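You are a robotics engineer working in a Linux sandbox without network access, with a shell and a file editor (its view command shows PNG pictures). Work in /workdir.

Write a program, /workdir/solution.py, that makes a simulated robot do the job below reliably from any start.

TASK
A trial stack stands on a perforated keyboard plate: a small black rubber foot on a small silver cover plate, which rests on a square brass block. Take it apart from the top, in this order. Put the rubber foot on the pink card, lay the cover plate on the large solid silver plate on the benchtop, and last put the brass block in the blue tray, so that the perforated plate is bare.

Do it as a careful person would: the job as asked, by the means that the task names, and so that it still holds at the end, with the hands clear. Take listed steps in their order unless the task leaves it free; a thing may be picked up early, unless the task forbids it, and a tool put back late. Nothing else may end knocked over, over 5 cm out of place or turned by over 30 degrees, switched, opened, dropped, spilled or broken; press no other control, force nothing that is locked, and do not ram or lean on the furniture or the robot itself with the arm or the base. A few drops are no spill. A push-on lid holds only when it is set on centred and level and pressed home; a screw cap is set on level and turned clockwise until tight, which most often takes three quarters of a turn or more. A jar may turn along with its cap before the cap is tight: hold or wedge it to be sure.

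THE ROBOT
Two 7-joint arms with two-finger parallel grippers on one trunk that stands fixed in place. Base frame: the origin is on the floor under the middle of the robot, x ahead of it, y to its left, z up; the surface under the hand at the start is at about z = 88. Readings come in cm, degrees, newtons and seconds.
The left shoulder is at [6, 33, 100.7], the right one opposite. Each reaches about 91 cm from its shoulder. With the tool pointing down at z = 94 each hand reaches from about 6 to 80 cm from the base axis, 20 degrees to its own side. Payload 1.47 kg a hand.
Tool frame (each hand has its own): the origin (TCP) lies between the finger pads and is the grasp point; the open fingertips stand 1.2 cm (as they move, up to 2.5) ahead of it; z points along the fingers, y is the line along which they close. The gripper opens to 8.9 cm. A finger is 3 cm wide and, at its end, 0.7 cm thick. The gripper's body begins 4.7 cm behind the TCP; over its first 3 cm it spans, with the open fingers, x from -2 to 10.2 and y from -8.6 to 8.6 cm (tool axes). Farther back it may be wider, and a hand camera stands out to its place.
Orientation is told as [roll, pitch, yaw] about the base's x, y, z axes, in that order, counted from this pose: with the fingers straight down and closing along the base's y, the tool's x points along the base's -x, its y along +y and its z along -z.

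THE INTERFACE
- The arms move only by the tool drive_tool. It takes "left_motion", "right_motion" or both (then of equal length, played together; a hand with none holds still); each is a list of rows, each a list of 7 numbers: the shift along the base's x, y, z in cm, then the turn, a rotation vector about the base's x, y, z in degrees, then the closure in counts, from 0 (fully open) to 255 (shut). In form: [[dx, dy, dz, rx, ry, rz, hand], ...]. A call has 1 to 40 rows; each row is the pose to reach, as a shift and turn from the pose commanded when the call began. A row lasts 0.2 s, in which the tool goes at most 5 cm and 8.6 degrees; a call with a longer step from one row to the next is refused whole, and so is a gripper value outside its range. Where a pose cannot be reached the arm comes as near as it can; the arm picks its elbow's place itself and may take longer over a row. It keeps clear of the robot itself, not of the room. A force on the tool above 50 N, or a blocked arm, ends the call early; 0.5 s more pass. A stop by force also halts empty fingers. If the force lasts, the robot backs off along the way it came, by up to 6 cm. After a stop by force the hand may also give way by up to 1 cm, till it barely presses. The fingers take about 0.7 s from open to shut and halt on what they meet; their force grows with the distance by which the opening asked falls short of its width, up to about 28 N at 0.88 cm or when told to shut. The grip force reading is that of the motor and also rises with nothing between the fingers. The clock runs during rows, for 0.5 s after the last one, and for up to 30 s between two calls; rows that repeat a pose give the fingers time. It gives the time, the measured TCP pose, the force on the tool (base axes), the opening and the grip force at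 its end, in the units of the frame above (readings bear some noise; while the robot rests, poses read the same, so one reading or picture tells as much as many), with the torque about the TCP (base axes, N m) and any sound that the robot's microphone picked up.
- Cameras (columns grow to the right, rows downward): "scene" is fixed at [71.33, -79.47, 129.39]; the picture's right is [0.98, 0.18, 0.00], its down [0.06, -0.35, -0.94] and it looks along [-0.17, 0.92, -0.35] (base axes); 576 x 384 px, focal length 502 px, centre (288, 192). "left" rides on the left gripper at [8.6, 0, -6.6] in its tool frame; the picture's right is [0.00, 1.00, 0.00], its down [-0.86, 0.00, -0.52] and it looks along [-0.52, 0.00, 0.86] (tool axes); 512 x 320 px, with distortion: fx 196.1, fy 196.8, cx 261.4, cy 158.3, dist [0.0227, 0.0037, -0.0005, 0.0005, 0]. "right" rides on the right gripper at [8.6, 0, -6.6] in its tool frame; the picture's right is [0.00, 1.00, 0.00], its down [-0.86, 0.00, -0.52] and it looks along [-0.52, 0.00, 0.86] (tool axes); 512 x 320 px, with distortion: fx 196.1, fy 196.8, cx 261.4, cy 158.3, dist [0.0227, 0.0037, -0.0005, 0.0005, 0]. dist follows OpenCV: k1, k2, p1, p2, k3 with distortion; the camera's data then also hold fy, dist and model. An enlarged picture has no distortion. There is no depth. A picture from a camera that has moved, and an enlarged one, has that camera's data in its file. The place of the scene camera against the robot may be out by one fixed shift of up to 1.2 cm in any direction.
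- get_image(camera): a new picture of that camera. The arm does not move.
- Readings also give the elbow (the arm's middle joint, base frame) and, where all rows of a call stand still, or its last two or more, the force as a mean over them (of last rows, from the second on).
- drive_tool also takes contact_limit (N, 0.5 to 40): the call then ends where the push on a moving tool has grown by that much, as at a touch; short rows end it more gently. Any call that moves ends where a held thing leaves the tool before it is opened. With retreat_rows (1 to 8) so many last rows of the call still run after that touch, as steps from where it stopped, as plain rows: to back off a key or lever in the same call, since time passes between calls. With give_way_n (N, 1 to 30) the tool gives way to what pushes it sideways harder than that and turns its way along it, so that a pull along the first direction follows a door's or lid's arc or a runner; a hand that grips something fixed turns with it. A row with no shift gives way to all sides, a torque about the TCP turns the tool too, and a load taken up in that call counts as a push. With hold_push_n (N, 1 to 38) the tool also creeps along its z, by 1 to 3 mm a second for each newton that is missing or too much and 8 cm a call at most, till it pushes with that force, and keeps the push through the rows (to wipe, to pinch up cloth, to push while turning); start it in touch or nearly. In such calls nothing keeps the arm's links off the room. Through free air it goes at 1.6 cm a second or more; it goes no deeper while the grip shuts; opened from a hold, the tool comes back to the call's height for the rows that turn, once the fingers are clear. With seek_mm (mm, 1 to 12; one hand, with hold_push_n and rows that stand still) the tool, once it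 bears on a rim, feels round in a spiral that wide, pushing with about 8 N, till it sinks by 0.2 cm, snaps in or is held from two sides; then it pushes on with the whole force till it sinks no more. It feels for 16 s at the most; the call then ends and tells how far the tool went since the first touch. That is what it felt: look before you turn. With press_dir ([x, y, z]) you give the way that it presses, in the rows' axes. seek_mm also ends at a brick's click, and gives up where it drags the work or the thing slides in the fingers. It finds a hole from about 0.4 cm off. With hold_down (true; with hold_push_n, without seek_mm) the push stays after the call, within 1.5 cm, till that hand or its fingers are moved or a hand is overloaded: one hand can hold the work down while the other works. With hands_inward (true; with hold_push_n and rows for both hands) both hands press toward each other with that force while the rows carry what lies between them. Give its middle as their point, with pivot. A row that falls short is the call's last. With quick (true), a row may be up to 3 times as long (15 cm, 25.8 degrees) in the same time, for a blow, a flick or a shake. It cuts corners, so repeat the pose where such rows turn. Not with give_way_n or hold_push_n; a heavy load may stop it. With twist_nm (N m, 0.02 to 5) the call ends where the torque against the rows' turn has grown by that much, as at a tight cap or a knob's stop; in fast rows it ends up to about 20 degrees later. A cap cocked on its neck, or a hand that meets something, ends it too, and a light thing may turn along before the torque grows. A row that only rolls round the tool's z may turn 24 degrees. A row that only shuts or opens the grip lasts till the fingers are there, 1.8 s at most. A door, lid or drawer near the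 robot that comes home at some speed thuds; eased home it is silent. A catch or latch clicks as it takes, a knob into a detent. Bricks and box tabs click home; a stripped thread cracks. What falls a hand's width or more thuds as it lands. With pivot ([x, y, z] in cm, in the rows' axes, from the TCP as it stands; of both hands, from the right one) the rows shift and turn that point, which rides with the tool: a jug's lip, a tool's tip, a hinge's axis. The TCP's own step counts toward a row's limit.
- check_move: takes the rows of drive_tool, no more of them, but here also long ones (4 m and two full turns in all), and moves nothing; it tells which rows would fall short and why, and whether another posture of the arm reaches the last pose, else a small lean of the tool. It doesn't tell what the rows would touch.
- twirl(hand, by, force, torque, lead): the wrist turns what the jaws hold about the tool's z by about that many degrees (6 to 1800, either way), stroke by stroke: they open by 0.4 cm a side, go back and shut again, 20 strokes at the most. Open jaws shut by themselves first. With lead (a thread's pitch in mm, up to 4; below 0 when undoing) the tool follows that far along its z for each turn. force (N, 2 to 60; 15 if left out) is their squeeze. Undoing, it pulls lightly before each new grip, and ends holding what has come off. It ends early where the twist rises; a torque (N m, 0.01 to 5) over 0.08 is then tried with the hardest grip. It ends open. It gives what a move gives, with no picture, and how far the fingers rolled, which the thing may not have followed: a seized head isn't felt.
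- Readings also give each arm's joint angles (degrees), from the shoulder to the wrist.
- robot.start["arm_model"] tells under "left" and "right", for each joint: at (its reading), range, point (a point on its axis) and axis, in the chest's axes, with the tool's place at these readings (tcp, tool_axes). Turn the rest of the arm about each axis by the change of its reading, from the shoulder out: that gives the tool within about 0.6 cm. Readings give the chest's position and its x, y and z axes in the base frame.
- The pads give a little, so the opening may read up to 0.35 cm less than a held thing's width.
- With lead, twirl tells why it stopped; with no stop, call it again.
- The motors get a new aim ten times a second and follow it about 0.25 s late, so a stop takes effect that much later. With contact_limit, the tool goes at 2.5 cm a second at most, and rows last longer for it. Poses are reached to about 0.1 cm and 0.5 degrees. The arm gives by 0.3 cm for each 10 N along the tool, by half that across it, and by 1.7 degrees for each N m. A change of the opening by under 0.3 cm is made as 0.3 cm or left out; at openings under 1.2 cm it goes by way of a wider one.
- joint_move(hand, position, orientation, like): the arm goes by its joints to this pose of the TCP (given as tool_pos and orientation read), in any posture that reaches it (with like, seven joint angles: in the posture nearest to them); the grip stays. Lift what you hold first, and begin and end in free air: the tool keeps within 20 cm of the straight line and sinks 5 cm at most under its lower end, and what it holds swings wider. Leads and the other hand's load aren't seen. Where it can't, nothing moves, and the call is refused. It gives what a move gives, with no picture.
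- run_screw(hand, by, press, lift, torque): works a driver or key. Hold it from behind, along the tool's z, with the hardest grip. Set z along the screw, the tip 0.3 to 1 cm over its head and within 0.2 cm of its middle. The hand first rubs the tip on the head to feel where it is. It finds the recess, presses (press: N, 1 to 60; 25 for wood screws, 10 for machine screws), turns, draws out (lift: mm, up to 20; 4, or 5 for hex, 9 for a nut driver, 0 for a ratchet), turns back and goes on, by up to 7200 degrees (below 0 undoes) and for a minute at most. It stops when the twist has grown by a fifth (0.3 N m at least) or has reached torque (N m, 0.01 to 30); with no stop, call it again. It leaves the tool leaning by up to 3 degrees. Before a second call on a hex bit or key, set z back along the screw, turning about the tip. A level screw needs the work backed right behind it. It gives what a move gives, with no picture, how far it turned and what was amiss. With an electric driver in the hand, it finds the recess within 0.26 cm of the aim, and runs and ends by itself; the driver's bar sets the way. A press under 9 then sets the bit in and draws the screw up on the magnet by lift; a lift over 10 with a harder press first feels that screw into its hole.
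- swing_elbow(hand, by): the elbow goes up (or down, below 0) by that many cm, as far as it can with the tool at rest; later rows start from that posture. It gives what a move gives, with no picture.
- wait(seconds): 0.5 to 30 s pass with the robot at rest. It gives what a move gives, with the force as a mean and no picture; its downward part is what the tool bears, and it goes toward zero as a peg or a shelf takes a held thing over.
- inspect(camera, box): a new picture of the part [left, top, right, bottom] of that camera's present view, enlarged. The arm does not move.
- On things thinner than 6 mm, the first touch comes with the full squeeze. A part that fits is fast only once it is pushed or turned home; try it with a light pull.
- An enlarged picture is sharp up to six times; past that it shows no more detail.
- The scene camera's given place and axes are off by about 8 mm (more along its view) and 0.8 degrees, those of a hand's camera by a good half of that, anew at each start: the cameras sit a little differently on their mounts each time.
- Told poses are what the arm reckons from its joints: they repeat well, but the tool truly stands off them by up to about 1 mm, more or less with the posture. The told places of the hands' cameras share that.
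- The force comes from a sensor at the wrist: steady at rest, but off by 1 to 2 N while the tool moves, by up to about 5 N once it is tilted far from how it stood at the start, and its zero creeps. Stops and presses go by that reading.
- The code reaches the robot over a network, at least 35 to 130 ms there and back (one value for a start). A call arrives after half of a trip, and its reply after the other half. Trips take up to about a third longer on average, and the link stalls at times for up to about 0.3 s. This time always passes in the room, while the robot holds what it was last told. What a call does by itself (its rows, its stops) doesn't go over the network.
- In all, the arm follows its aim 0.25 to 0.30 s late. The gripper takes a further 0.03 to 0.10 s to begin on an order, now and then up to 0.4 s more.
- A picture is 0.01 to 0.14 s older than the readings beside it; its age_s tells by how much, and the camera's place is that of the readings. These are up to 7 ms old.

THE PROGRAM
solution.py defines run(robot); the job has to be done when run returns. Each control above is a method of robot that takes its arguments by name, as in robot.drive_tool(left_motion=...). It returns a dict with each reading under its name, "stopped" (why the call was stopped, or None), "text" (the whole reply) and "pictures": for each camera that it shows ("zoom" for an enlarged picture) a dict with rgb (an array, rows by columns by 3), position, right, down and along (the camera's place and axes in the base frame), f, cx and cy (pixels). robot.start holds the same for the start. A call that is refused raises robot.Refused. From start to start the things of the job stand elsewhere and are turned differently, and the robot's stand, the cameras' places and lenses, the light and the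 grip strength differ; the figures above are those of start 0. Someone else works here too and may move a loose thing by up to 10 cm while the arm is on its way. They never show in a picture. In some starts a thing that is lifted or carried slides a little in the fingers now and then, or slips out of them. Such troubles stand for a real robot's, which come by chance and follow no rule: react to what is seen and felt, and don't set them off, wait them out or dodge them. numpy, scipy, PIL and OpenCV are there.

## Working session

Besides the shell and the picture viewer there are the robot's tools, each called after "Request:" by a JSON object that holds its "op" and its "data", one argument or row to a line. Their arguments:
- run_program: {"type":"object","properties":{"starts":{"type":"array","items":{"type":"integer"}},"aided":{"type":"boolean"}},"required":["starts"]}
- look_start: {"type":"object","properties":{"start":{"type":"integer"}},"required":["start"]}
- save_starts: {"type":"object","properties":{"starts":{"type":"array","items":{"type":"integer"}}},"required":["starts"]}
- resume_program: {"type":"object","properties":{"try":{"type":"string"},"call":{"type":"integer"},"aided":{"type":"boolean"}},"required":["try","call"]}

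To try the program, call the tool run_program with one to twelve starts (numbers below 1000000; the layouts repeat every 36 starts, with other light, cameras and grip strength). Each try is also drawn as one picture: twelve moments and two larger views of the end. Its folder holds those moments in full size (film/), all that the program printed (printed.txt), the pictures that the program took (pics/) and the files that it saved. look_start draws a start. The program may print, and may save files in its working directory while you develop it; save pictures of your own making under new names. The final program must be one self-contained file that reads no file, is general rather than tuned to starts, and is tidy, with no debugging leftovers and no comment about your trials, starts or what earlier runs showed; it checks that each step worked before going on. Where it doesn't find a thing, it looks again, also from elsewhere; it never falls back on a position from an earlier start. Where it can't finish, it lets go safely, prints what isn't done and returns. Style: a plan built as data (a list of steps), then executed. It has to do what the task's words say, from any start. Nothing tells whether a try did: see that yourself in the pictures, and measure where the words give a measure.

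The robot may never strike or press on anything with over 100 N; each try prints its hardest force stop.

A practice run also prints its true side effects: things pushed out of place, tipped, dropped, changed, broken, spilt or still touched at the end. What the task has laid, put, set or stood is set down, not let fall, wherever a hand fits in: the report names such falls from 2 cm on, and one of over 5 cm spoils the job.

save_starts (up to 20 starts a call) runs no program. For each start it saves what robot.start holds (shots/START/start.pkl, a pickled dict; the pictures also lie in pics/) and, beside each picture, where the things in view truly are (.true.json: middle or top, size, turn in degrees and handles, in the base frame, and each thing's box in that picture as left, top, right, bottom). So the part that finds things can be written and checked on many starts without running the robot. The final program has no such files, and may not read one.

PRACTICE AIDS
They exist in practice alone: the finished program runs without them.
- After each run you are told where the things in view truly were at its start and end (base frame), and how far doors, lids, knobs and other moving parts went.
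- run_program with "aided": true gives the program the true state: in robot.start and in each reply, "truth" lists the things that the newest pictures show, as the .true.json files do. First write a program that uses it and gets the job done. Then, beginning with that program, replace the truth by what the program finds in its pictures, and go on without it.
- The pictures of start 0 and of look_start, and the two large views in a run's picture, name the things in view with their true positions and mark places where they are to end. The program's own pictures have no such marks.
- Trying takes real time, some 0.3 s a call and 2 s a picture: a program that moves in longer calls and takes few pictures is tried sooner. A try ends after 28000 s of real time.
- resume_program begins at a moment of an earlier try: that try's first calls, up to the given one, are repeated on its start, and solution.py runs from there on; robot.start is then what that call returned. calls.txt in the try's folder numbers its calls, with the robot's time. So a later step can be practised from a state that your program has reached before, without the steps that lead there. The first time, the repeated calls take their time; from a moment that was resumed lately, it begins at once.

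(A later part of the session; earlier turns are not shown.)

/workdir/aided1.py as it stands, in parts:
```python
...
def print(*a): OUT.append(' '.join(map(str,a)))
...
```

Request:
{"op": "run_program", "data": {
  "starts": [240,241,242,243,244,245,246,247,248,249,250,251]
}}

```text
start 240: the program ran to its end; ended at 190 s after 110 calls; force stops 0; side effects: none; picture: runs/034_start240/film.png
truly, at the start (base frame, cm): rubber foot middle [66.5, 9.4, 90.4], turned -90.0 degrees; index card middle [48.5, 13.0, 88.0], turned -90.0 degrees; arrow key cover plate middle [66.5, 9.3, 89.9], turned -90.0 degrees; short base plate middle [75.7, -8.6, 88.1], turned -91.0 degrees; brass case foot middle [66.5, 9.2, 89.0], turned -90.0 degrees; finished parts tray top [48.4, -15.3, 88.3], turned -35.0 degrees; finished parts tray middle [48.4, -15.3, 89.0], turned -35.0 degrees; red test key middle [60.0, -33.6, 91.5], slid to -0.0 (shut 0.0, open 0.4); yellow test key middle [60.0, -36.0, 91.5], slid to -0.0 (shut 0.0, open 0.4); green test key middle [60.0, -38.4, 91.5], slid to -0.0 (shut 0.0, open 0.4); blue test key middle [60.0, -40.8, 91.5], slid to -0.0 (shut 0.0, open 0.4); key tester middle [63.0, -38.0, 89.4], turned -90.0 degrees
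truly, at the end (base frame, cm): rubber foot middle [48.5, 12.9, 88.4], turned -87.0 degrees; index card middle [48.5, 13.0, 88.0], turned -90.0 degrees; arrow key cover plate middle [75.7, -8.4, 88.4], turned -150.0 degrees; short base plate middle [75.7, -8.6, 88.1], turned -91.0 degrees; brass case foot middle [48.5, -15.4, 89.1], turned -90.0 degrees; finished parts tray top [48.4, -15.3, 88.3], turned -35.0 degrees; yellow test key middle [60.0, -36.0, 91.5], slid to -0.0 (shut 0.0, open 0.4); red test key middle [60.0, -33.6, 91.5], slid to -0.0 (shut 0.0, open 0.4); key tester middle [63.0, -38.0, 89.4], turned -90.0 degrees
truly, parts that move: red test key slides from 0 (shut) to 4 (open) mm: -0 at the start, -0 to -0 on the way, -0 at the end; yellow test key slides from 0 (shut) to 4 (open) mm: -0 at the start, -0 to -0 on the way, -0 at the end; green test key slides from 0 (shut) to 4 (open) mm: -0 at the start, -0 to -0 on the way, -0 at the end; blue test key slides from 0 (shut) to 4 (open) mm: -0 at the start, -0 to -0 on the way, -0 at the end; key tester switch turns from 9 (shut) to -9 (open) degrees: 9 at the start, 9 to 9 on the way, 9 at the end; soldering heat dial turns from 0 (shut) to 180 (open) degrees: -0 at the start, -0 to -0 on the way, -0 at the end
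Done: rubber foot to the pink card.
Done: cover plate to the solid plate.
Done: brass block to the blue tray.

start 241: the program ran to its end; ended at 185 s after 111 calls; force stops 0; side effects: none; picture: runs/034_start241/film.png
truly, at the start (base frame, cm): rubber foot middle [71.5, -0.6, 90.4], turned -90.0 degrees; index card middle [53.5, 3.0, 88.0], turned -90.0 degrees; arrow key cover plate middle [71.5, -0.7, 89.9], turned -90.0 degrees; short base plate middle [80.7, -18.6, 88.1], turned -91.0 degrees; brass case foot middle [71.5, -0.8, 89.0], turned -90.0 degrees; finished parts tray top [53.8, -16.1, 88.3], turned -102.0 degrees; finished parts tray middle [53.8, -16.1, 89.0], turned -102.0 degrees
truly, at the end (base frame, cm): rubber foot middle [53.6, 2.8, 88.4], turned -89.0 degrees; index card middle [53.5, 3.0, 88.0], turned -90.0 degrees; arrow key cover plate middle [80.9, -18.4, 88.4], turned -150.0 degrees; short base plate middle [80.7, -18.6, 88.1], turned -91.0 degrees; brass case foot middle [53.8, -16.1, 89.1], turned -89.0 degrees; finished parts tray top [53.8, -16.1, 88.3], turned -102.0 degrees; blue test key middle [65.0, -50.8, 91.5], slid to -0.0 (shut 0.0, open 0.4); green test key middle [65.0, -48.4, 91.5], slid to -0.0 (shut 0.0, open 0.4); yellow test key middle [65.0, -46.0, 91.5], slid to -0.0 (shut 0.0, open 0.4); red test key middle [65.0, -43.6, 91.5], slid to -0.0 (shut 0.0, open 0.4); red-stem key switch middle [64.7, -61.5, 89.2], turned -66.0 degrees; key tester middle [68.0, -48.0, 89.4], turned -90.0 degrees; brown-stem key switch middle [64.7, -64.8, 89.2], turned -96.0 degrees; key tester switch middle [69.8, -52.4, 90.8], turned to 9.0 degrees (shut 9.0, open -9.0); blue-stem key switch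 middle [64.6, -69.0, 89.2], turned -71.0 degrees; switch tray middle [66.5, -65.0, 88.9], turned -88.0 degrees
truly, parts that move: yellow test key slides from 0 (shut) to 4 (open) mm: -0 at the start, -0 to -0 on the way, -0 at the end; red test key slides from 0 (shut) to 4 (open) mm: -0 at the start, -0 to -0 on the way, -0 at the end; green test key slides from 0 (shut) to 4 (open) mm: -0 at the start, -0 to -0 on the way, -0 at the end; blue test key slides from 0 (shut) to 4 (open) mm: -0 at the start, -0 to -0 on the way, -0 at the end; key tester switch turns from 9 (shut) to -9 (open) degrees: 9 at the start, 9 to 9 on the way, 9 at the end
Done: rubber foot to the pink card.
Done: cover plate to the solid plate.
Done: brass block to the blue tray.

start 242: the program ran to its end; ended at 187 s after 110 calls; force stops 0; side effects: none; picture: runs/034_start242/film.png
truly, at the start (base frame, cm): rubber foot middle [61.5, 9.4, 90.4], turned -90.0 degrees; index card middle [43.5, 13.0, 88.0], turned -90.0 degrees; arrow key cover plate middle [61.5, 9.3, 89.9], turned -90.0 degrees; short base plate middle [70.7, -8.6, 88.1], turned -91.0 degrees; brass case foot middle [61.5, 9.2, 89.0], turned -90.0 degrees; finished parts tray top [30.7, 3.3, 88.3], turned -23.0 degrees; finished parts tray middle [30.7, 3.3, 89.0], turned -23.0 degrees; red test key middle [55.0, -33.6, 91.5], slid to -0.0 (shut 0.0, open 0.4); yellow test key middle [55.0, -36.0, 91.5], slid to -0.0 (shut 0.0, open 0.4); green test key middle [55.0, -38.4, 91.5], slid to -0.0 (shut 0.0, open 0.4); blue test key middle [55.0, -40.8, 91.5], slid to -0.0 (shut 0.0, open 0.4); key tester middle [58.0, -38.0, 89.4], turned -90.0 degrees; divider strip middle [65.0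, 24.3, 88.1], turned -91.0 degrees; number-pad switch plate middle [70.0, 9.4, 88.1], turned -89.0 degrees; key tester switch middle [59.8, -42.4, 90.8], turned to 9.0 degrees (shut 9.0, open -9.0)
truly, at the end (base frame, cm): rubber foot middle [43.6, 12.9, 88.4], turned -87.0 degrees; index card middle [43.5, 13.0, 88.0], turned -90.0 degrees; arrow key cover plate middle [70.8, -8.7, 88.4], turned -91.0 degrees; short base plate middle [70.7, -8.6, 88.1], turned -91.0 degrees; brass case foot middle [30.4, 3.1, 89.1], turned -90.0 degrees; finished parts tray top [30.7, 3.3, 88.3], turned -23.0 degrees; blue test key middle [55.0, -40.8, 91.5], slid to -0.0 (shut 0.0, open 0.4); green test key middle [55.0, -38.4, 91.5], slid to -0.0 (shut 0.0, open 0.4); yellow test key middle [55.0, -36.0, 91.5], slid to -0.0 (shut 0.0, open 0.4); switch tray middle [56.5, -55.0, 88.9], turned -88.0 degrees; red test key middle [55.0, -33.6, 91.5], slid to -0.0 (shut 0.0, open 0.4); key tester switch middle [59.8, -42.4, 90.8], turned to 9.0 degrees (shut 9.0, open -9.0); key tester middle [58.0, -38.0, 89.4], turned -90.0 degrees; five-light frame plate middle [66.4, 44.0, 88.2], turned -91.0 degrees
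truly, parts that move: red test key slides from 0 (shut) to 4 (open) mm: -0 at the start, -0 to -0 on the way, -0 at the end; yellow test key slides from 0 (shut) to 4 (open) mm: -0 at the start, -0 to -0 on the way, -0 at the end; green test key slides from 0 (shut) to 4 (open) mm: -0 at the start, -0 to -0 on the way, -0 at the end; blue test key slides from 0 (shut) to 4 (open) mm: -0 at the start, -0 to -0 on the way, -0 at the end; key tester switch turns from 9 (shut) to -9 (open) degrees: 9 at the start, 9 to 9 on the way, 9 at the end
Done: rubber foot to the pink card.
Done: cover plate to the solid plate.
Done: brass block to the blue tray.

start 243: the program ran to its end; ended at 198 s after 110 calls; force stops 0; side effects: none; picture: runs/034_start243/film.png
truly, at the start (base frame, cm): rubber foot middle [66.5, 9.4, 90.4], turned -90.0 degrees; index card middle [48.5, 13.0, 88.0], turned -90.0 degrees; arrow key cover plate middle [66.5, 9.3, 89.9], turned -90.0 degrees; short base plate middle [75.7, -8.6, 88.1], turned -91.0 degrees; brass case foot middle [66.5, 9.2, 89.0], turned -90.0 degrees; finished parts tray top [51.4, -19.3, 88.3], turned 82.0 degrees; finished parts tray middle [51.4, -19.3, 89.0], turned 82.0 degrees; red test key middle [60.0, -33.6, 91.5], slid to -0.0 (shut 0.0, open 0.4); yellow test key middle [60.0, -36.0, 91.5], slid to -0.0 (shut 0.0, open 0.4); green test key middle [60.0, -38.4, 91.5], slid to -0.0 (shut 0.0, open 0.4); blue test key middle [60.0, -40.8, 91.5], slid to -0.0 (shut 0.0, open 0.4); key tester middle [63.0, -38.0, 89.4], turned -90.0 degrees; key tester switch middle [64.8, -42.4, 90.8], turned to 9.0 degrees (shut 9.0, open -9.0)
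truly, at the end (base frame, cm): rubber foot middle [48.5, 13.0, 88.4], turned -90.0 degrees; index card middle [48.5, 13.0, 88.0], turned -90.0 degrees; arrow key cover plate middle [75.9, -8.6, 88.4], turned -150.0 degrees; short base plate middle [75.7, -8.6, 88.1], turned -91.0 degrees; brass case foot middle [51.6, -19.4, 89.1], turned -100.0 degrees; finished parts tray top [51.4, -19.3, 88.3], turned 82.0 degrees; green test key middle [60.0, -38.4, 91.5], slid to -0.0 (shut 0.0, open 0.4); yellow test key middle [60.0, -36.0, 91.5], slid to -0.0 (shut 0.0, open 0.4); switch tray middle [61.5, -55.0, 88.9], turned -88.0 degrees; red test key middle [60.0, -33.6, 91.5], slid to -0.0 (shut 0.0, open 0.4); key tester switch middle [64.8, -42.4, 90.8], turned to 9.0 degrees (shut 9.0, open -9.0); key tester middle [63.0, -38.0, 89.4], turned -90.0 degrees; keycap display block middle [58.0, -71.0, 89.3], turned -90.0 degrees; finished parts tray middle [51.4, -19.3, 89.0], turned 82.0 degrees
truly, parts that move: red test key slides from 0 (shut) to 4 (open) mm: -0 at the start, -0 to -0 on the way, -0 at the end; yellow test key slides from 0 (shut) to 4 (open) mm: -0 at the start, -0 to -0 on the way, -0 at the end; green test key slides from 0 (shut) to 4 (open) mm: -0 at the start, -0 to -0 on the way, -0 at the end; blue test key slides from 0 (shut) to 4 (open) mm: -0 at the start, -0 to -0 on the way, -0 at the end; key tester switch turns from 9 (shut) to -9 (open) degrees: 9 at the start, 9 to 9 on the way, 9 at the end
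Done: rubber foot to the pink card.
Done: cover plate to the solid plate.
Done: brass block to the blue tray.

start 244: the program ran to its end; ended at 192 s after 112 calls; force stops 0; side effects: none; picture: runs/034_start244/film.png
truly, at the start (base frame, cm): rubber foot middle [66.5, 9.4, 90.4], turned -90.0 degrees; index card middle [48.5, 13.0, 88.0], turned -90.0 degrees; arrow key cover plate middle [66.5, 9.3, 89.9], turned -90.0 degrees; short base plate middle [75.7, -8.6, 88.1], turned -91.0 degrees; brass case foot middle [66.5, 9.2, 89.0], turned -90.0 degrees; finished parts tray top [39.4, -4.4, 88.3], turned 110.0 degrees; finished parts tray middle [39.4, -4.4, 89.0], turned 110.0 degrees; red test key middle [60.0, -33.6, 91.5], slid to -0.0 (shut 0.0, open 0.4); yellow test key middle [60.0, -36.0, 91.5], slid to -0.0 (shut 0.0, open 0.4); green test key middle [60.0, -38.4, 91.5], slid to -0.0 (shut 0.0, open 0.4); blue test key middle [60.0, -40.8, 91.5], slid to -0.0 (shut 0.0, open 0.4); key tester middle [63.0, -38.0, 89.4], turned -90.0 degrees
truly, at the end (base frame, cm): rubber foot middle [48.6, 13.0, 88.4], turned -91.0 degrees; index card middle [48.5, 13.0, 88.0], turned -90.0 degrees; arrow key cover plate middle [75.8, -8.5, 88.4], turned -151.0 degrees; short base plate middle [75.7, -8.6, 88.1], turned -91.0 degrees; brass case foot middle [39.3, -4.4, 89.1], turned -91.0 degrees; finished parts tray top [39.4, -4.4, 88.3], turned 110.0 degrees; yellow test key middle [60.0, -36.0, 91.5], slid to -0.0 (shut 0.0, open 0.4); red test key middle [60.0, -33.6, 91.5], slid to -0.0 (shut 0.0, open 0.4); key tester middle [63.0, -38.0, 89.4], turned -90.0 degrees; five-light frame plate middle [71.4, 44.0,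 88.2], turned -91.0 degrees
truly, parts that move: red test key slides from 0 (shut) to 4 (open) mm: -0 at the start, -0 to -0 on the way, -0 at the end; yellow test key slides from 0 (shut) to 4 (open) mm: -0 at the start, -0 to -0 on the way, -0 at the end; green test key slides from 0 (shut) to 4 (open) mm: -0 at the start, -0 to -0 on the way, -0 at the end; blue test key slides from 0 (shut) to 4 (open) mm: -0 at the start, -0 to -0 on the way, -0 at the end; key tester switch turns from 9 (shut) to -9 (open) degrees: 9 at the start, 9 to 9 on the way, 9 at the end
Done: rubber foot to the pink card.
Done: cover plate to the solid plate.
Done: brass block to the blue tray.

start 245: the program ran to its end; ended at 199 s after 111 calls; force stops 0; side effects: none; picture: runs/034_start245/film.png
truly, at the start (base frame, cm): rubber foot middle [61.5, 4.4, 90.4], turned -90.0 degrees; index card middle [43.5, 8.0, 88.0], turned -90.0 degrees; arrow key cover plate middle [61.5, 4.3, 89.9], turned -90.0 degrees; short base plate middle [70.7, -13.6, 88.1], turned -91.0 degrees; brass case foot middle [61.5, 4.2, 89.0], turned -90.0 degrees; finished parts tray top [31.2, -28.7, 88.3], turned -142.0 degrees; finished parts tray middle [31.2, -28.7, 89.0], turned -142.0 degrees; red test key middle [55.0, -38.6, 91.5], slid to -0.0 (shut 0.0, open 0.4); yellow test key middle [55.0, -41.0, 91.5], slid to -0.0 (shut 0.0, open 0.4); divider strip middle [65.0, 19.3, 88.1], turned -91.0 degrees; green test key middle [55.0, -43.4, 91.5], slid to -0.0 (shut 0.0, open 0.4); number-pad switch plate middle [70.0, 4.4, 88.1], turned -89.0 degrees; blue test key middle [55.0, -45.8, 91.5], slid to -0.0 (shut 0.0, open 0.4); key tester middle [58.0, -43.0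, 89.4], turned -90.0 degrees; five-light frame plate middle [66.4, 39.0, 88.2], turned -91.0 degrees
truly, at the end (base frame, cm): rubber foot middle [43.5, 7.7, 88.4], turned -82.0 degrees; index card middle [43.5, 8.0, 88.0], turned -90.0 degrees; arrow key cover plate middle [70.6, -13.6, 88.4], turned -92.0 degrees; short base plate middle [70.7, -13.6, 88.1], turned -91.0 degrees; brass case foot middle [31.1, -28.7, 89.1], turned -89.0 degrees; finished parts tray top [31.2, -28.7, 88.3], turned -142.0 degrees; blue test key middle [55.0, -45.8, 91.5], slid to -0.0 (shut 0.0, open 0.4); green test key middle [55.0, -43.4, 91.5], slid to -0.0 (shut 0.0, open 0.4); yellow test key middle [55.0, -41.0, 91.5], slid to -0.0 (shut 0.0, open 0.4); red test key middle [55.0, -38.6, 91.5], slid to -0.0 (shut 0.0, open 0.4); finished parts tray middle [31.2, -28.7, 89.0], turned -142.0 degrees; key tester switch middle [59.8, -47.4, 90.8], turned to 9.0 degrees (shut 9.0, open -9.0); key tester middle [58.0, -43.0, 89.4], turned -90.0 degrees; switch tray middle [56.5, -60.0, 88.9], turned -88.0 degrees; five-light frame plate middle [66.4, 39.0, 88.2], turned -91.0 degrees
truly, parts that move: red test key slides from 0 (shut) to 4 (open) mm: -0 at the start, -0 to -0 on the way, -0 at the end; yellow test key slides from 0 (shut) to 4 (open) mm: -0 at the start, -0 to -0 on the way, -0 at the end; green test key slides from 0 (shut) to 4 (open) mm: -0 at the start, -0 to -0 on the way, -0 at the end; blue test key slides from 0 (shut) to 4 (open) mm: -0 at the start, -0 to -0 on the way, -0 at the end; key tester switch turns from 9 (shut) to -9 (open) degrees: 9 at the start, 9 to 9 on the way, 9 at the end
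Done: rubber foot to the pink card.
Done: cover plate to the solid plate.
Done: brass block to the blue tray.

start 246: the program ran to its end; ended at 191 s after 110 calls; force stops 0; side effects: none; picture: runs/034_start246/film.png
truly, at the start (base frame, cm): rubber foot middle [61.5, 4.4, 90.4], turned -90.0 degrees; index card middle [43.5, 8.0, 88.0], turned -90.0 degrees; arrow key cover plate middle [61.5, 4.3, 89.9], turned -90.0 degrees; short base plate middle [70.7, -13.6, 88.1], turned -91.0 degrees; brass case foot middle [61.5, 4.2, 89.0], turned -90.0 degrees; finished parts tray top [34.2, -23.8, 88.3], turned -114.0 degrees; finished parts tray middle [34.2, -23.8, 89.0], turned -114.0 degrees; red test key middle [55.0, -38.6, 91.5], slid to -0.0 (shut 0.0, open 0.4); yellow test key middle [55.0, -41.0, 91.5], slid to -0.0 (shut 0.0, open 0.4); green test key middle [55.0, -43.4, 91.5], slid to -0.0 (shut 0.0, open 0.4); blue test key middle [55.0, -45.8, 91.5], slid to -0.0 (shut 0.0, open 0.4); key tester middle [58.0, -43.0, 89.4], turned -90.0 degrees; key tester switch middle [59.8, -47.4, 90.8], turned to 9.0 degrees (shut 9.0, open -9.0); number-pad switch plate middle [70.0, 4.4, 88.1], turned -89.0 degrees; divider strip middle [65.0, 19.3, 88.1], turned -91.0 degrees; red-stem key switch middle [54.7, -56.5, 89.2], turned -66.0 degrees
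truly, at the end (base frame, cm): rubber foot middle [43.6, 8.0, 88.4], turned -86.0 degrees; index card middle [43.5, 8.0, 88.0], turned -90.0 degrees; arrow key cover plate middle [70.6, -13.4, 88.4], turned -90.0 degrees; short base plate middle [70.7, -13.6, 88.1], turned -91.0 degrees; brass case foot middle [34.2, -23.8, 89.1], turned -90.0 degrees; finished parts tray top [34.2, -23.8, 88.3], turned -114.0 degrees; blue test key middle [55.0, -45.8, 91.5], slid to -0.0 (shut 0.0, open 0.4); green test key middle [55.0, -43.4, 91.5], slid to -0.0 (shut 0.0, open 0.4); yellow test key middle [55.0, -41.0, 91.5], slid to -0.0 (shut 0.0, open 0.4); red test key middle [55.0, -38.6, 91.5], slid to -0.0 (shut 0.0, open 0.4); key tester switch middle [59.8, -47.4, 90.8], turned to 9.0 degrees (shut 9.0, open -9.0); key tester middle [58.0, -43.0, 89.4], turned -90.0 degrees; switch tray middle [56.5, -60.0, 88.9], turned -88.0 degrees; finished parts tray middle [34.2, -23.8, 89.0], turned -114.0 degrees; keycap display block middle [53.0, -76.0, 89.3], turned -90.0 degrees; five-light frame plate middle [66.4, 39.0, 88.2], turned -91.0 degrees
truly, parts that move: red test key slides from 0 (shut) to 4 (open) mm: -0 at the start, -0 to -0 on the way, -0 at the end; yellow test key slides from 0 (shut) to 4 (open) mm: -0 at the start, -0 to -0 on the way, -0 at the end; green test key slides from 0 (shut) to 4 (open) mm: -0 at the start, -0 to -0 on the way, -0 at the end; blue test key slides from 0 (shut) to 4 (open) mm: -0 at the start, -0 to -0 on the way, -0 at the end; key tester switch turns from 9 (shut) to -9 (open) degrees: 9 at the start, 9 to 9 on the way, 9 at the end; soldering heat dial turns from 0 (shut) to 180 (open) degrees: -0 at the start, -0 to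 -0 on the way, -0 at the end
Done: rubber foot to the pink card.
Done: cover plate to the solid plate.
Done: brass block to the blue tray.

start 247: the program ran to its end; ended at 207 s after 124 calls; force stops 0; side effects: none; picture: runs/034_start247/film.png
truly, at the start (base frame, cm): rubber foot middle [61.5, 14.4, 90.4], turned -90.0 degrees; index card middle [43.5, 18.0, 88.0], turned -90.0 degrees; arrow key cover plate middle [61.5, 14.3, 89.9], turned -90.0 degrees; short base plate middle [70.7, -3.5, 88.1], turned -91.0 degrees; brass case foot middle [61.5, 14.3, 89.0], turned -90.0 degrees; finished parts tray top [28.8, -21.2, 88.3], turned -74.0 degrees; finished parts tray middle [28.8, -21.2, 89.0], turned -74.0 degrees; red test key middle [55.0, -28.6, 91.5], slid to -0.0 (shut 0.0, open 0.4); yellow test key middle [55.0, -31.0, 91.5], slid to -0.0 (shut 0.0, open 0.4); green test key middle [55.0, -33.4, 91.5], slid to -0.0 (shut 0.0, open 0.4); blue test key middle [55.0, -35.8, 91.5], slid to -0.0 (shut 0.0, open 0.4); key tester middle [58.0, -33.0, 89.4], turned -90.0 degrees; key tester switch middle [59.8, -37.4, 90.8], turned to 9.0 degrees (shut 9.0, open -9.0)
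truly, at the end (base frame, cm): rubber foot middle [43.6, 17.9, 88.4], turned -86.0 degrees; index card middle [43.5, 18.0, 88.0], turned -90.0 degrees; arrow key cover plate middle [68.4, -3.5, 88.4], turned -32.0 degrees; short base plate middle [70.7, -3.5, 88.1], turned -91.0 degrees; brass case foot middle [28.6, -21.2, 89.1], turned -91.0 degrees; finished parts tray top [28.8, -21.2, 88.3], turned -74.0 degrees; red-stem key switch middle [54.7, -46.5, 89.2], turned -66.0 degrees; blue test key middle [55.0, -35.8, 91.5], slid to -0.0 (shut 0.0, open 0.4); switch tray middle [56.5, -50.0, 88.9], turned -88.0 degrees; green test key middle [55.0, -33.4, 91.5], slid to -0.0 (shut 0.0, open 0.4); yellow test key middle [55.0, -31.0, 91.5], slid to -0.0 (shut 0.0, open 0.4); key tester switch middle [59.8, -37.4, 90.8], turned to 9.0 degrees (shut 9.0, open -9.0); red test key middle [55.0, -28.6, 91.5], slid to -0.0 (shut 0.0, open 0.4); key tester middle [58.0, -33.0, 89.4], turned -90.0 degrees; finished parts tray middle [28.8, -21.2, 89.0], turned -74.0 degrees; five-light frame plate middle [66.4, 49.1, 88.2], turned -91.0 degrees
truly, parts that move: red test key slides from 0 (shut) to 4 (open) mm: -0 at the start, -0 to -0 on the way, -0 at the end; yellow test key slides from 0 (shut) to 4 (open) mm: -0 at the start, -0 to -0 on the way, -0 at the end; green test key slides from 0 (shut) to 4 (open) mm: -0 at the start, -0 to -0 on the way, -0 at the end; blue test key slides from 0 (shut) to 4 (open) mm: -0 at the start, -0 to -0 on the way, -0 at the end; key tester switch turns from 9 (shut) to -9 (open) degrees: 9 at the start, 9 to 9 on the way, 9 at the end
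Done: rubber foot to the pink card.
Done: cover plate to the solid plate.
Done: brass block to the blue tray.

start 248: the program ran to its end; ended at 182 s after 109 calls; force stops 0; side effects: none; picture: runs/034_start248/film.png
truly, at the start (base frame, cm): rubber foot middle [61.5, 4.4, 90.4], turned -90.0 degrees; index card middle [43.5, 8.0, 88.0], turned -90.0 degrees; arrow key cover plate middle [61.5, 4.3, 89.9], turned -90.0 degrees; short base plate middle [70.7, -13.6, 88.1], turned -91.0 degrees; brass case foot middle [61.5, 4.2, 89.0], turned -90.0 degrees; finished parts tray top [40.8, -12.9, 88.3], turned -22.0 degrees; finished parts tray middle [40.8, -12.9, 89.0], turned -22.0 degrees; red test key middle [55.0, -38.6, 91.5], slid to -0.0 (shut 0.0, open 0.4); yellow test key middle [55.0, -41.0, 91.5], slid to -0.0 (shut 0.0, open 0.4); divider strip middle [65.0, 19.3, 88.1], turned -91.0 degrees; green test key middle [55.0, -43.4, 91.5], slid to -0.0 (shut 0.0, open 0.4); blue test key middle [55.0, -45.8, 91.5], slid to -0.0 (shut 0.0, open 0.4); key tester middle [58.0, -43.0, 89.4], turned -90.0 degrees; number-pad switch plate middle [70.0, 4.4, 88.1], turned -89.0 degrees; five-light frame plate middle [66.4, 39.0, 88.2], turned -91.0 degrees
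truly, at the end (base frame, cm): rubber foot middle [43.5, 8.1, 88.4], turned -89.0 degrees; index card middle [43.5, 8.0, 88.0], turned -90.0 degrees; arrow key cover plate middle [70.8, -13.6, 88.4], turned -90.0 degrees; short base plate middle [70.7, -13.6, 88.1], turned -91.0 degrees; brass case foot middle [40.8, -12.8, 89.1], turned -90.0 degrees; finished parts tray top [40.8, -12.9, 88.3], turned -22.0 degrees; blue test key middle [55.0, -45.8, 91.5], slid to -0.0 (shut 0.0, open 0.4); green test key middle [55.0, -43.4, 91.5], slid to -0.0 (shut 0.0, open 0.4); yellow test key middle [55.0, -41.0, 91.5], slid to -0.0 (shut 0.0, open 0.4); red test key middle [55.0, -38.6, 91.5], slid to -0.0 (shut 0.0, open 0.4); brown-stem key switch middle [54.7, -59.8, 89.2], turned -96.0 degrees; key tester switch middle [59.8, -47.4, 90.8], turned to 9.0 degrees (shut 9.0, open -9.0); key tester middle [58.0, -43.0, 89.4], turned -90.0 degrees; blue-stem key switch middle [54.6, -64.0, 89.2], turned -71.0 degrees; switch tray middle [56.5, -60.0, 88.9], turned -88.0 degrees; brown-stem key switch middle [58.4, -60.0, 89.2], turned -66.0 degrees
truly, parts that move: red test key slides from 0 (shut) to 4 (open) mm: -0 at the start, -0 to -0 on the way, -0 at the end; yellow test key slides from 0 (shut) to 4 (open) mm: -0 at the start, -0 to -0 on the way, -0 at the end; green test key slides from 0 (shut) to 4 (open) mm: -0 at the start, -0 to -0 on the way, -0 at the end; blue test key slides from 0 (shut) to 4 (open) mm: -0 at the start, -0 to -0 on the way, -0 at the end; key tester switch turns from 9 (shut) to -9 (open) degrees: 9 at the start, 9 to 9 on the way, 9 at the end
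Done: rubber foot to the pink card.
Done: cover plate to the solid plate.
Done: brass block to the blue tray.

start 249: the program ran to its end; ended at 188 s after 111 calls; force stops 0; side effects: none; picture: runs/034_start249/film.png
truly, at the start (base frame, cm): rubber foot middle [71.5, 14.4, 90.4], turned -90.0 degrees; index card middle [53.5, 18.0, 88.0], turned -90.0 degrees; arrow key cover plate middle [71.5, 14.3, 89.9], turned -90.0 degrees; short base plate middle [80.7, -3.6, 88.1], turned -91.0 degrees; brass case foot middle [71.5, 14.2, 89.0], turned -90.0 degrees; finished parts tray top [51.9, -21.0, 88.3], turned 139.0 degrees; finished parts tray middle [51.9, -21.0, 89.0], turned 139.0 degrees; red test key middle [65.0, -28.6, 91.5], slid to -0.0 (shut 0.0, open 0.4); yellow test key middle [65.0, -31.0, 91.5], slid to -0.0 (shut 0.0, open 0.4); green test key middle [65.0, -33.4, 91.5], slid to -0.0 (shut 0.0, open 0.4); blue test key middle [65.0, -35.8, 91.5], slid to -0.0 (shut 0.0, open 0.4); key tester middle [68.0, -33.0, 89.4], turned -90.0 degrees
truly, at the end (base frame, cm): rubber foot middle [53.6, 17.8, 88.4], turned -86.0 degrees; index card middle [53.5, 18.0, 88.0], turned -90.0 degrees; arrow key cover plate middle [78.3, -2.7, 88.4], turned -22.0 degrees; short base plate middle [80.7, -3.6, 88.1], turned -91.0 degrees; brass case foot middle [51.7, -20.9, 89.1], turned -141.0 degrees; finished parts tray top [51.9, -21.0, 88.3], turned 139.0 degrees; keycap middle [63.0, -62.8, 91.1], turned -90.0 degrees; brown-stem key switch middle [64.7, -49.8, 89.2], turned -96.0 degrees; blue-stem key switch middle [64.6, -54.0, 89.2], turned -71.0 degrees; red-stem key switch middle [64.7, -46.5, 89.2], turned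 -66.0 degrees; keycap middle [63.0, -66.0, 91.1], turned -90.0 degrees; blue test key middle [65.0, -35.8, 91.5], slid to -0.0 (shut 0.0, open 0.4); switch tray middle [66.5, -50.0, 88.9], turned -88.0 degrees; keycap display block middle [63.0, -66.0, 89.3], turned -90.0 degrees; keycap middle [63.0, -69.2, 91.1], turned -90.0 degrees; green test key middle [65.0, -33.4, 91.5], slid to -0.0 (shut 0.0, open 0.4)
truly, parts that move: red test key slides from 0 (shut) to 4 (open) mm: -0 at the start, -0 to -0 on the way, -0 at the end; yellow test key slides from 0 (shut) to 4 (open) mm: -0 at the start, -0 to -0 on the way, -0 at the end; green test key slides from 0 (shut) to 4 (open) mm: -0 at the start, -0 to -0 on the way, -0 at the end; blue test key slides from 0 (shut) to 4 (open) mm: -0 at the start, -0 to -0 on the way, -0 at the end; key tester switch turns from 9 (shut) to -9 (open) degrees: 9 at the start, 9 to 9 on the way, 9 at the end
Done: rubber foot to the pink card.
Done: cover plate to the solid plate.
Done: brass block to the blue tray.

start 250: the program ran to its end; ended at 182 s after 110 calls; force stops 0; side effects: none; picture: runs/034_start250/film.png
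truly, at the start (base frame, cm): rubber foot middle [71.5, 9.4, 90.4], turned -90.0 degrees; index card middle [53.5, 13.0, 88.0], turned -90.0 degrees; arrow key cover plate middle [71.5, 9.3, 89.9], turned -90.0 degrees; short base plate middle [80.7, -8.6, 88.1], turned -91.0 degrees; brass case foot middle [71.5, 9.2, 89.0], turned -90.0 degrees; finished parts tray top [57.5, -23.4, 88.3], turned 93.0 degrees; finished parts tray middle [57.5, -23.4, 89.0], turned 93.0 degrees; red test key middle [65.0, -33.6, 91.5], slid to -0.0 (shut 0.0, open 0.4); yellow test key middle [65.0, -36.0, 91.5], slid to -0.0 (shut 0.0, open 0.4); green test key middle [65.0, -38.4, 91.5], slid to -0.0 (shut 0.0, open 0.4)
truly, at the end (base frame, cm): rubber foot middle [53.7, 12.9, 88.4], turned -89.0 degrees; index card middle [53.6, 13.0, 88.0], turned -90.0 degrees; arrow key cover plate middle [79.2, -7.7, 88.4], turned -20.0 degrees; short base plate middle [80.7, -8.6, 88.1], turned -91.0 degrees; brass case foot middle [57.4, -23.3, 89.1], turned -121.0 degrees; finished parts tray top [57.5, -23.4, 88.3], turned 93.0 degrees; blue test key middle [65.0, -40.8, 91.5], slid to -0.0 (shut 0.0, open 0.4); green test key middle [65.0, -38.4, 91.5], slid to -0.0 (shut 0.0, open 0.4); yellow test key middle [65.0, -36.0, 91.5], slid to -0.0 (shut 0.0, open 0.4); red test key middle [65.0, -33.6, 91.5], slid to -0.0 (shut 0.0, open 0.4); key tester middle [68.0, -38.0, 89.4], turned -90.0 degrees; finished parts tray middle [57.5, -23.4, 89.0], turned 93.0 degrees
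truly, parts that move: red test key slides from 0 (shut) to 4 (open) mm: -0 at the start, -0 to -0 on the way, -0 at the end; yellow test key slides from 0 (shut) to 4 (open) mm: -0 at the start, -0 to -0 on the way, -0 at the end; green test key slides from 0 (shut) to 4 (open) mm: -0 at the start, -0 to -0 on the way, -0 at the end; blue test key slides from 0 (shut) to 4 (open) mm: -0 at the start, -0 to -0 on the way, -0 at the end; key tester switch turns from 9 (shut) to -9 (open) degrees: 9 at the start, 9 to 9 on the way, 9 at the end
Done: rubber foot to the pink card.
Done: cover plate to the solid plate.
Done: brass block to the blue tray.

start 251: the program ran to its end; ended at 186 s after 109 calls; force stops 0; side effects: none; picture: runs/034_start251/film.png
truly, at the start (base frame, cm): rubber foot middle [61.5, 14.4, 90.4], turned -90.0 degrees; index card middle [43.5, 18.0, 88.0], turned -90.0 degrees; arrow key cover plate middle [61.5, 14.3, 89.9], turned -90.0 degrees; short base plate middle [70.7, -3.6, 88.1], turned -91.0 degrees; brass case foot middle [61.5, 14.2, 89.0], turned -90.0 degrees; finished parts tray top [37.1, -13.0, 88.3], turned 121.0 degrees; finished parts tray middle [37.1, -13.0, 89.0], turned 121.0 degrees; red test key middle [55.0, -28.6, 91.5], slid to -0.0 (shut 0.0, open 0.4); yellow test key middle [55.0, -31.0, 91.5], slid to -0.0 (shut 0.0, open 0.4); green test key middle [55.0, -33.4, 91.5], slid to -0.0 (shut 0.0, open 0.4); blue test key middle [55.0, -35.8, 91.5], slid to -0.0 (shut 0.0, open 0.4); key tester middle [58.0, -33.0, 89.4], turned -90.0 degrees; key tester switch middle [59.8, -37.4, 90.8], turned to 9.0 degrees (shut 9.0, open -9.0)
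truly, at the end (base frame, cm): rubber foot middle [43.6, 17.9, 88.4], turned -90.0 degrees; index card middle [43.5, 18.0, 88.0], turned -90.0 degrees; arrow key cover plate middle [69.9, -3.5, 88.4], turned -31.0 degrees; short base plate middle [70.7, -3.6, 88.1], turned -91.0 degrees; brass case foot middle [37.1, -13.0, 89.1], turned -90.0 degrees; finished parts tray top [37.1, -13.0, 88.3], turned 121.0 degrees; brown-stem key switch middle [54.7, -49.8, 89.2], turned -96.0 degrees; red-stem key switch middle [54.7, -46.5, 89.2], turned -66.0 degrees; blue test key middle [55.0, -35.8, 91.5], slid to -0.0 (shut 0.0, open 0.4); switch tray middle [56.5, -50.0, 88.9], turned -88.0 degrees; green test key middle [55.0, -33.4, 91.5], slid to -0.0 (shut 0.0, open 0.4); yellow test key middle [55.0, -31.0, 91.5], slid to -0.0 (shut 0.0, open 0.4); key tester switch middle [59.8, -37.4, 90.8], turned to 9.0 degrees (shut 9.0, open -9.0); red test key middle [55.0, -28.6, 91.5], slid to -0.0 (shut 0.0, open 0.4); key tester middle [58.0, -33.0, 89.4], turned -90.0 degrees; five-light frame plate middle [66.4, 49.0, 88.2], turned -91.0 degrees
truly, parts that move: red test key slides from 0 (shut) to 4 (open) mm: -0 at the start, -0 to -0 on the way, -0 at the end; yellow test key slides from 0 (shut) to 4 (open) mm: -0 at the start, -0 to -0 on the way, -0 at the end; green test key slides from 0 (shut) to 4 (open) mm: -0 at the start, -0 to -0 on the way, -0 at the end; blue test key slides from 0 (shut) to 4 (open) mm: -0 at the start, -0 to -0 on the way, -0 at the end; key tester switch turns from 9 (shut) to -9 (open) degrees: 9 at the start, 9 to 9 on the way, 9 at the end
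Done: rubber foot to the pink card.
Done: cover plate to the solid plate.
Done: brass block to the blue tray.
```

View /workdir/runs/033_start237/film.png

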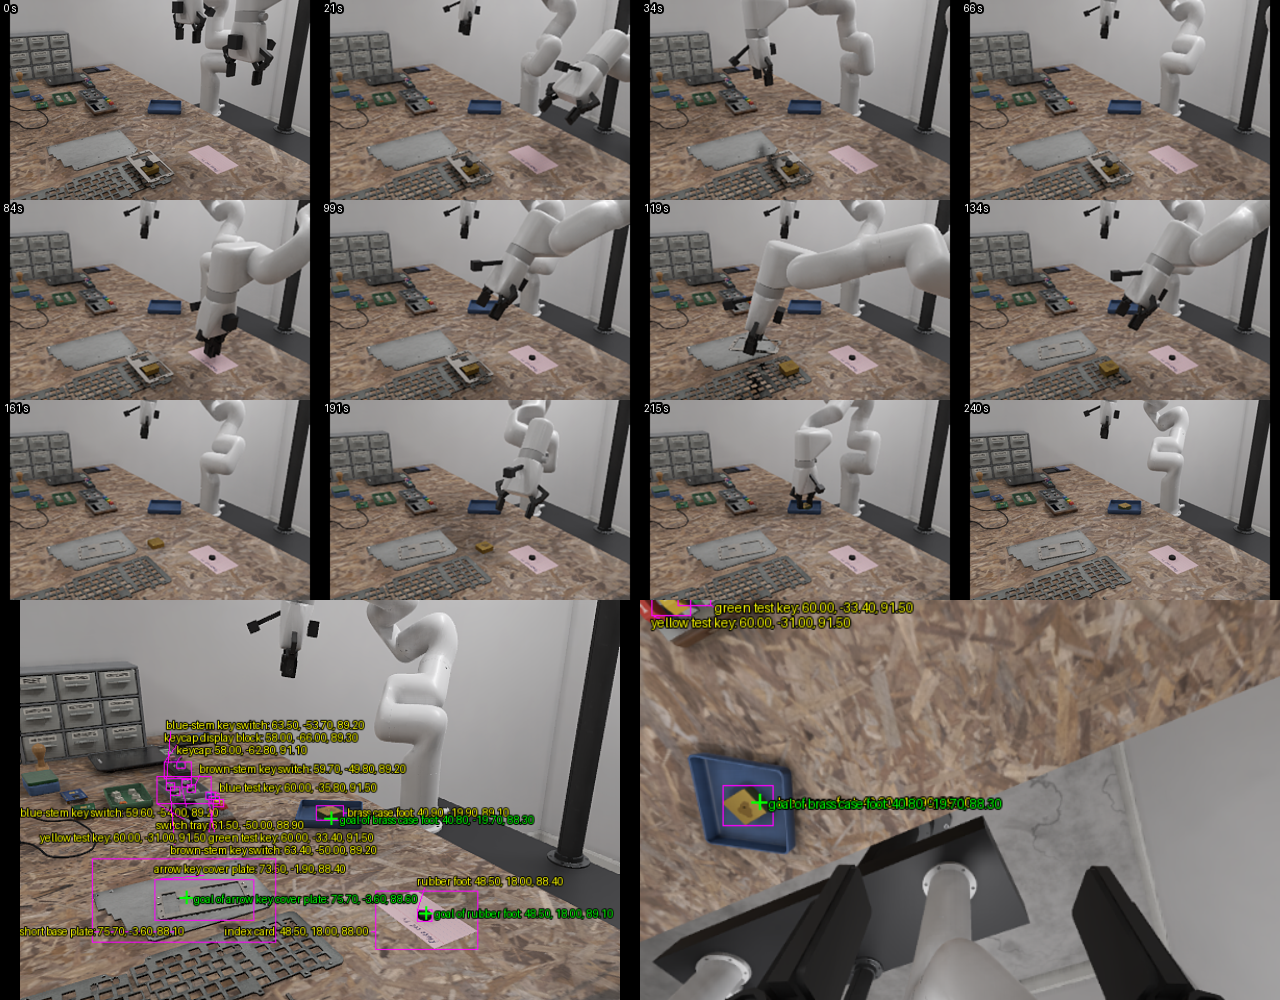

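```bash
cd /workdir && for d in runs/03[234]_start*; do python3 - "$d" <<'EOF'
import sys
d=sys.argv[1]
L=[l.split() for l in open(d+'/calls.txt') if l[0].isdigit()]
c={'drive_tool':'d','get_image':'I','inspect':'Z','swing_elbow':'','joint_move':'J'}
s=''.join(c.get(l[3],'?') for l in L if int(l[0])>=24)
print(d[-3:],len(L),s)
EOF
done; for s in 237 238 239 247; do echo; echo $s; d=$(ls -d runs/03[34]_start$s); sed -n '28,$p' $d/calls.txt | awk '{printf "%s%s ", substr($4,1,1),$2}'; echo; done; md5sum solution.py runs/034_start251/solution.py runs/032_start216/solution.py
```

```text
216 126 dIdIddIddddddIddddIdIdIZdIdIdIdddddIdIdIdIdIIddddIdIdIdIdIddddddddIdIdIdIdIddddddIddddIdIdIdIdIZdIdIdd
217 111 dIdIddIddddddIddddIdIdIZdIdIdIdddddIdIdIdIdIIddddIdIdIdIddIdddddddIddddIdIdIdIdIZdIdIdd
218 108 dIdIddIddddddIddddIdIdIZdIdIdIdddddIdIdIdIIddddIdIdIdIdIddddddIddddIdIdIdIdIZdIdIdd
219 127 dIdIddIddddddIddddIdIdIZdIdIddIdddddIdIdIdIdIIddddIdIdIdIdIddddddddIdIdIdIdIddddddIddddIdIdIdIdIZdIdIdd
220 110 dIdIddIddddddIddddIdIdIZdIdIddIdddddIdIdIdIdIIddddIdIdIdIddIddddddIddddIdIdIdIdIZdIdIdd
221 110 dIdIddIddddddIddddIdIdIZdIdIddIdddddIdIdIdIdIIddddIdIdIdIdIdddddddIddddIdIdIdIdIZdIdIdd
222 110 dIdIddIddddddIddddIdIdIZdIdIdIdddddIdIdIdIdIIddddIdIdIdIdIdddddddIddddIdIdIdIdIZdIdIdd
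223 110 dIdIddIddddddIddddIdIdIZdIdIddIdddddIdIdIdIdIIddddIdIdIdIddIddddddIddddIdIdIdIdIZdIdIdd
224 111 dIdIddIddddddIddddIdIdIZdIdIddIdddddIdIdIdIdIIddddIdIdIdIdIdddddddIddddIdIdIdIdIZdIdIdd
225 109 dIdIddIddddddIddddIdIdIZdIdIddIdddddIdIdIdIdIIddddIdIdIdIdIddddddIddddIdIdIdIdIZdIdIdd
226 112 dIdIddIddddddIddddIdIdIZdIdIddIdddddIdIdIdIdIdIIddddIdIdIdIddIddddddIddddIdIdIdIdIZdIdIdd
227 110 dIdIddIddddddIddddIdIdIZdIdIddIdddddIdIdIdIdIIddddIdIdIdIddIddddddIddddIdIdIdIdIZdIdIdd
228 111 dIdIddIddddddIddddIdIdIZdIdIdIdddddIdIdIdIdIIddddIdIdIdIdIdddddddIdddddIdIdIdIdIZdIdIdd
229 108 dIdIddIddddddIddddIdIdIZdIdIdIdddddIdIdIdIdIIddddIdIdIdIdIddddddIddddIdIdIdIdIZdIdIdd
230 110 dIdIddIddddddIddddIdIdIZdIdIddIdddddIdIdIdIdIIddddIdIdIdIdIdddddddIddddIdIdIdIdIZdIdIdd
231 109 dIdIddIddddddIddddIdIdIZdIdIddIdddddIdIdIdIdIIddddIdIdIdIdIddddddIddddIdIdIdIdIZdIdIdd
232 109 dIdIddIddddddIddddIdIdIZdIdIddIdddddIdIdIdIdIIddddIdIdIdIdIddddddIddddIdIdIdIdIZdIdIdd
233 111 dIdIddIddddddIddddIdIdIZdIdIddIdddddIdIdIdIdIIddddIdIdIdIdIdddddddIddddIdIdIdIdIZdIdIdd
234 110 dIdIddIddddddIddddIdIdIZdIdIddIdddddIdIdIdIdIIddddIdIdIdIdIdddddddIddddIdIdIdIdIZdIdIdd
235 110 dIdIddIddddddIddddIdIdIZdIdIddIdddddIdIdIdIdIIddddIdIdIdIdIdddddddIddddIdIdIdIdIZdIdIdd
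236 109 dIdIddIddddddIddddIdIdIZdIdIdIdddddIdIdIdIdIIddddIdIdIdIdIdddddddIddddIdIdIdIdIZdIdIdd
237 147 dIdIddIddddddIddddIdIdIZdIdIdIdddddIdIdIdIIddddIdIdIdIdIddddddddIdIdIdIddIddddddddIdIdIdIdIdIdIdIddddddIddddIdIdIdIdIZdIdIdd
238 126 dIdIddIddddddIddddIdIdIZdIdIddIdddddIdIdIdIdIIddddIdIdIdIddIdddddddIdIdIdIdIddddddIddddIdIdIdIdIZdIdIdd
239 122 dIdIddIddddddddIdIdIddddddIddddIdIdIZdIdIddIdddddIdIdIdIdIIddddIdIdIdIdIddddddIddddIdIdIdIdIZdIdIdd
240 110 dIdIddIddddddIddddIdIdIZdIdIddIdddddIdIdIdIdIIddddIdIdIdIddIddddddIddddIdIdIdIdIZdIdIdd
241 111 dIdIddIddddddIddddIdIdIZdIdIddIdddddIdIdIdIdIdIIddddIdIdIdIdIddddddIddddIdIdIdIdIZdIdIdd
242 110 dIdIddIddddddIddddIdIdIZdIdIddIdddddIdIdIdIdIIddddIdIdIdIddIddddddIddddIdIdIdIdIZdIdIdd
243 110 dIdIddIddddddIddddIdIdIZdIdIddIdddddIdIdIdIdIIddddIdIdIdIddIddddddIddddIdIdIdIdIZdIdIdd
244 112 dIdIddIddddddIddddIdIdIZdIdIddIdddddIdIdIdIdIdIIddddIdIdIdIddIddddddIddddIdIdIdIdIZdIdIdd
245 111 dIdIddIddddddIddddIdIdIZdIdIddIdddddIdIdIdIdIIddddIdIdIdIdIdddddddIddddIdIdIdIdIZdIdIdd
246 110 dIdIddIddddddIddddIdIdIZdIdIddIdddddIdIdIdIdIIddddIdIdIdIdIdddddddIddddIdIdIdIdIZdIdIdd
247 124 dIdIddIddddddIddddIdIdIZdIdIdIdddddddIdIdIdddddIdIdIdIdIdIIddddIdIdIdIdIdddddddIdddddIdIdIdIdIZdIdIdd
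248 109 dIdIddIddddddIddddIdIdIZdIdIddIdddddIdIdIdIdIIddddIdIdIdIdIddddddIddddIdIdIdIdIZdIdIdd
249 111 dIdIddIddddddIddddIdIdIZdIdIdIdddddIdIdIdIdIIddddIdIdIdIdIdddddddIdddddIdIdIdIdIZdIdIdd
250 110 dIdIddIddddddIddddIdIdIZdIdIdIdddddIdIdIdIdIIddddIdIdIdIdIddddddIdddddIdIdIdIdIZdIdIdd
251 109 dIdIddIddddddIddddIdIdIZdIdIdIdddddIdIdIdIdIIddddIdIdIdIdIdddddddIddddIdIdIdIdIZdIdIdd

237
d66.4 d71.4 g71.5 d72.5 d76.2 d77.2 d78.6 d79.8 d83.8 g83.8 d85.7 d86.8 d88.6 d92.6 g92.7 d94.1 g94.2 d96.5 g96.6 i96.7 d98.7 g98.8 d100.2 g100.2 d105.2 g105.3 d106.6 d110.2 d111.4 d112.8 d114.4 g114.4 d116.5 g116.6 d118.6 g118.7 d120.9 g121.0 g121.3 d124.8 d126.0 d127.8 d129.2 g129.3 d130.8 g130.9 d133.5 g133.6 d135.0 g135.1 d137.5 g137.6 d138.6 d142.2 d143.2 d144.4 d146.2 d149.4 d151.2 d153.4 g153.5 d154.9 g154.9 d156.1 g156.1 d157.6 g157.7 d161.1 d166.2 g166.2 d167.3 d170.9 d171.8 d173.2 d175.2 d176.6 d178.4 d180.8 g180.9 d182.3 g182.3 d183.5 g183.6 d184.9 g185.0 d187.4 g187.4 d189.7 g189.7 d191.3 g191.3 d195.3 g195.4 d196.4 d200.0 d201.1 d202.3 d204.3 d210.5 g210.5 d214.5 d215.7 d217.5 d221.7 g221.8 d223.2 g223.2 d226.2 g226.3 d227.9 g227.9 d230.1 g230.2 i230.2 d232.8 g232.8 d234.2 g234.3 d236.2 d239.6 

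238
d65.0 d70.0 g70.0 d71.0 d74.7 d75.7 d76.8 d78.0 d82.0 g82.0 d83.7 d84.8 d86.6 d90.4 g90.6 d92.0 g92.0 d94.2 g94.2 i94.3 d96.3 g96.3 d97.7 g97.7 d101.7 d107.5 g107.5 d108.8 d112.3 d113.5 d114.8 d116.3 g116.4 d118.4 g118.4 d120.4 g120.5 d122.5 g122.5 d123.7 g123.7 g124.0 d127.5 d128.7 d130.5 d132.2 g132.3 d133.8 g133.8 d136.2 g136.2 d137.8 g137.8 d142.0 d146.6 g146.6 d147.7 d151.2 d152.2 d153.6 d154.9 d156.7 d158.8 g158.9 d160.4 g160.4 d161.5 g161.6 d162.9 g163.0 d165.3 g165.3 d166.4 d169.9 d170.9 d172.3 d174.0 d179.2 g179.2 d182.9 d184.1 d185.8 d188.2 g188.2 d189.7 g189.8 d191.7 g191.8 d193.1 g193.2 d195.3 g195.4 i195.4 d197.4 g197.5 d199.0 g199.0 d200.9 d204.9 

239
d65.8 d71.0 g71.0 d72.1 d75.7 d76.7 d77.9 d79.1 d82.8 d84.6 d87.6 g87.7 d89.1 g89.2 d91.9 g92.0 d93.0 d96.6 d97.6 d98.8 d100.0 d101.8 g101.9 d103.9 d105.2 d107.0 d109.2 g109.2 d110.7 g110.7 d113.0 g113.1 i113.2 d115.4 g115.5 d116.9 g117.0 d121.0 d126.0 g126.1 d127.4 d131.0 d132.2 d133.9 d135.4 g135.5 d137.6 g137.6 d139.7 g139.8 d141.8 g141.9 d143.4 g143.5 g143.8 d147.4 d148.6 d150.4 d154.6 g154.7 d156.9 g157.0 d159.3 g159.3 d160.8 g160.8 d164.0 g164.1 d165.1 d169.0 d170.0 d171.4 d173.2 d178.8 g178.9 d182.8 d184.0 d185.8 d188.0 g188.1 d190.3 g190.4 d192.0 g192.0 d193.4 g193.7 d196.7 g196.8 i196.8 d199.5 g199.6 d201.1 g201.2 d203.5 d206.4 

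247
d62.1 d66.7 g66.8 d67.8 d71.4 d72.4 d73.6 d74.8 d78.8 g78.8 d80.6 d81.8 d83.6 d87.0 g87.0 d88.4 g88.5 d90.7 g90.7 i90.8 d92.8 g92.8 d94.2 g94.3 d99.3 g99.3 d100.8 d104.4 d105.6 d107.0 d108.7 d110.5 d114.5 g114.5 d116.1 g116.2 d121.1 g121.1 d122.4 d126.0 d127.2 d128.6 d130.1 g130.2 d132.4 g132.4 d134.5 g134.6 d136.1 g136.2 d138.3 g138.3 d139.8 g139.8 g140.2 d143.9 d145.1 d146.8 d148.8 g148.9 d150.4 g150.5 d153.8 g153.8 d155.2 g155.3 d157.7 g157.7 d158.8 d162.4 d163.3 d164.5 d166.3 d173.1 d176.1 g176.2 d179.3 d180.8 d182.7 d187.1 d189.5 g189.5 d190.9 g191.0 d193.4 g193.4 d194.8 g194.9 d197.4 g197.4 i197.5 d200.1 g200.1 d201.5 g201.6 d204.1 d207.4 
6328c85c6ffc930112eaa2f8dc00f183  solution.py
6328c85c6ffc930112eaa2f8dc00f183  runs/034_start251/solution.py
6328c85c6ffc930112eaa2f8dc00f183  runs/032_start216/solution.py
```

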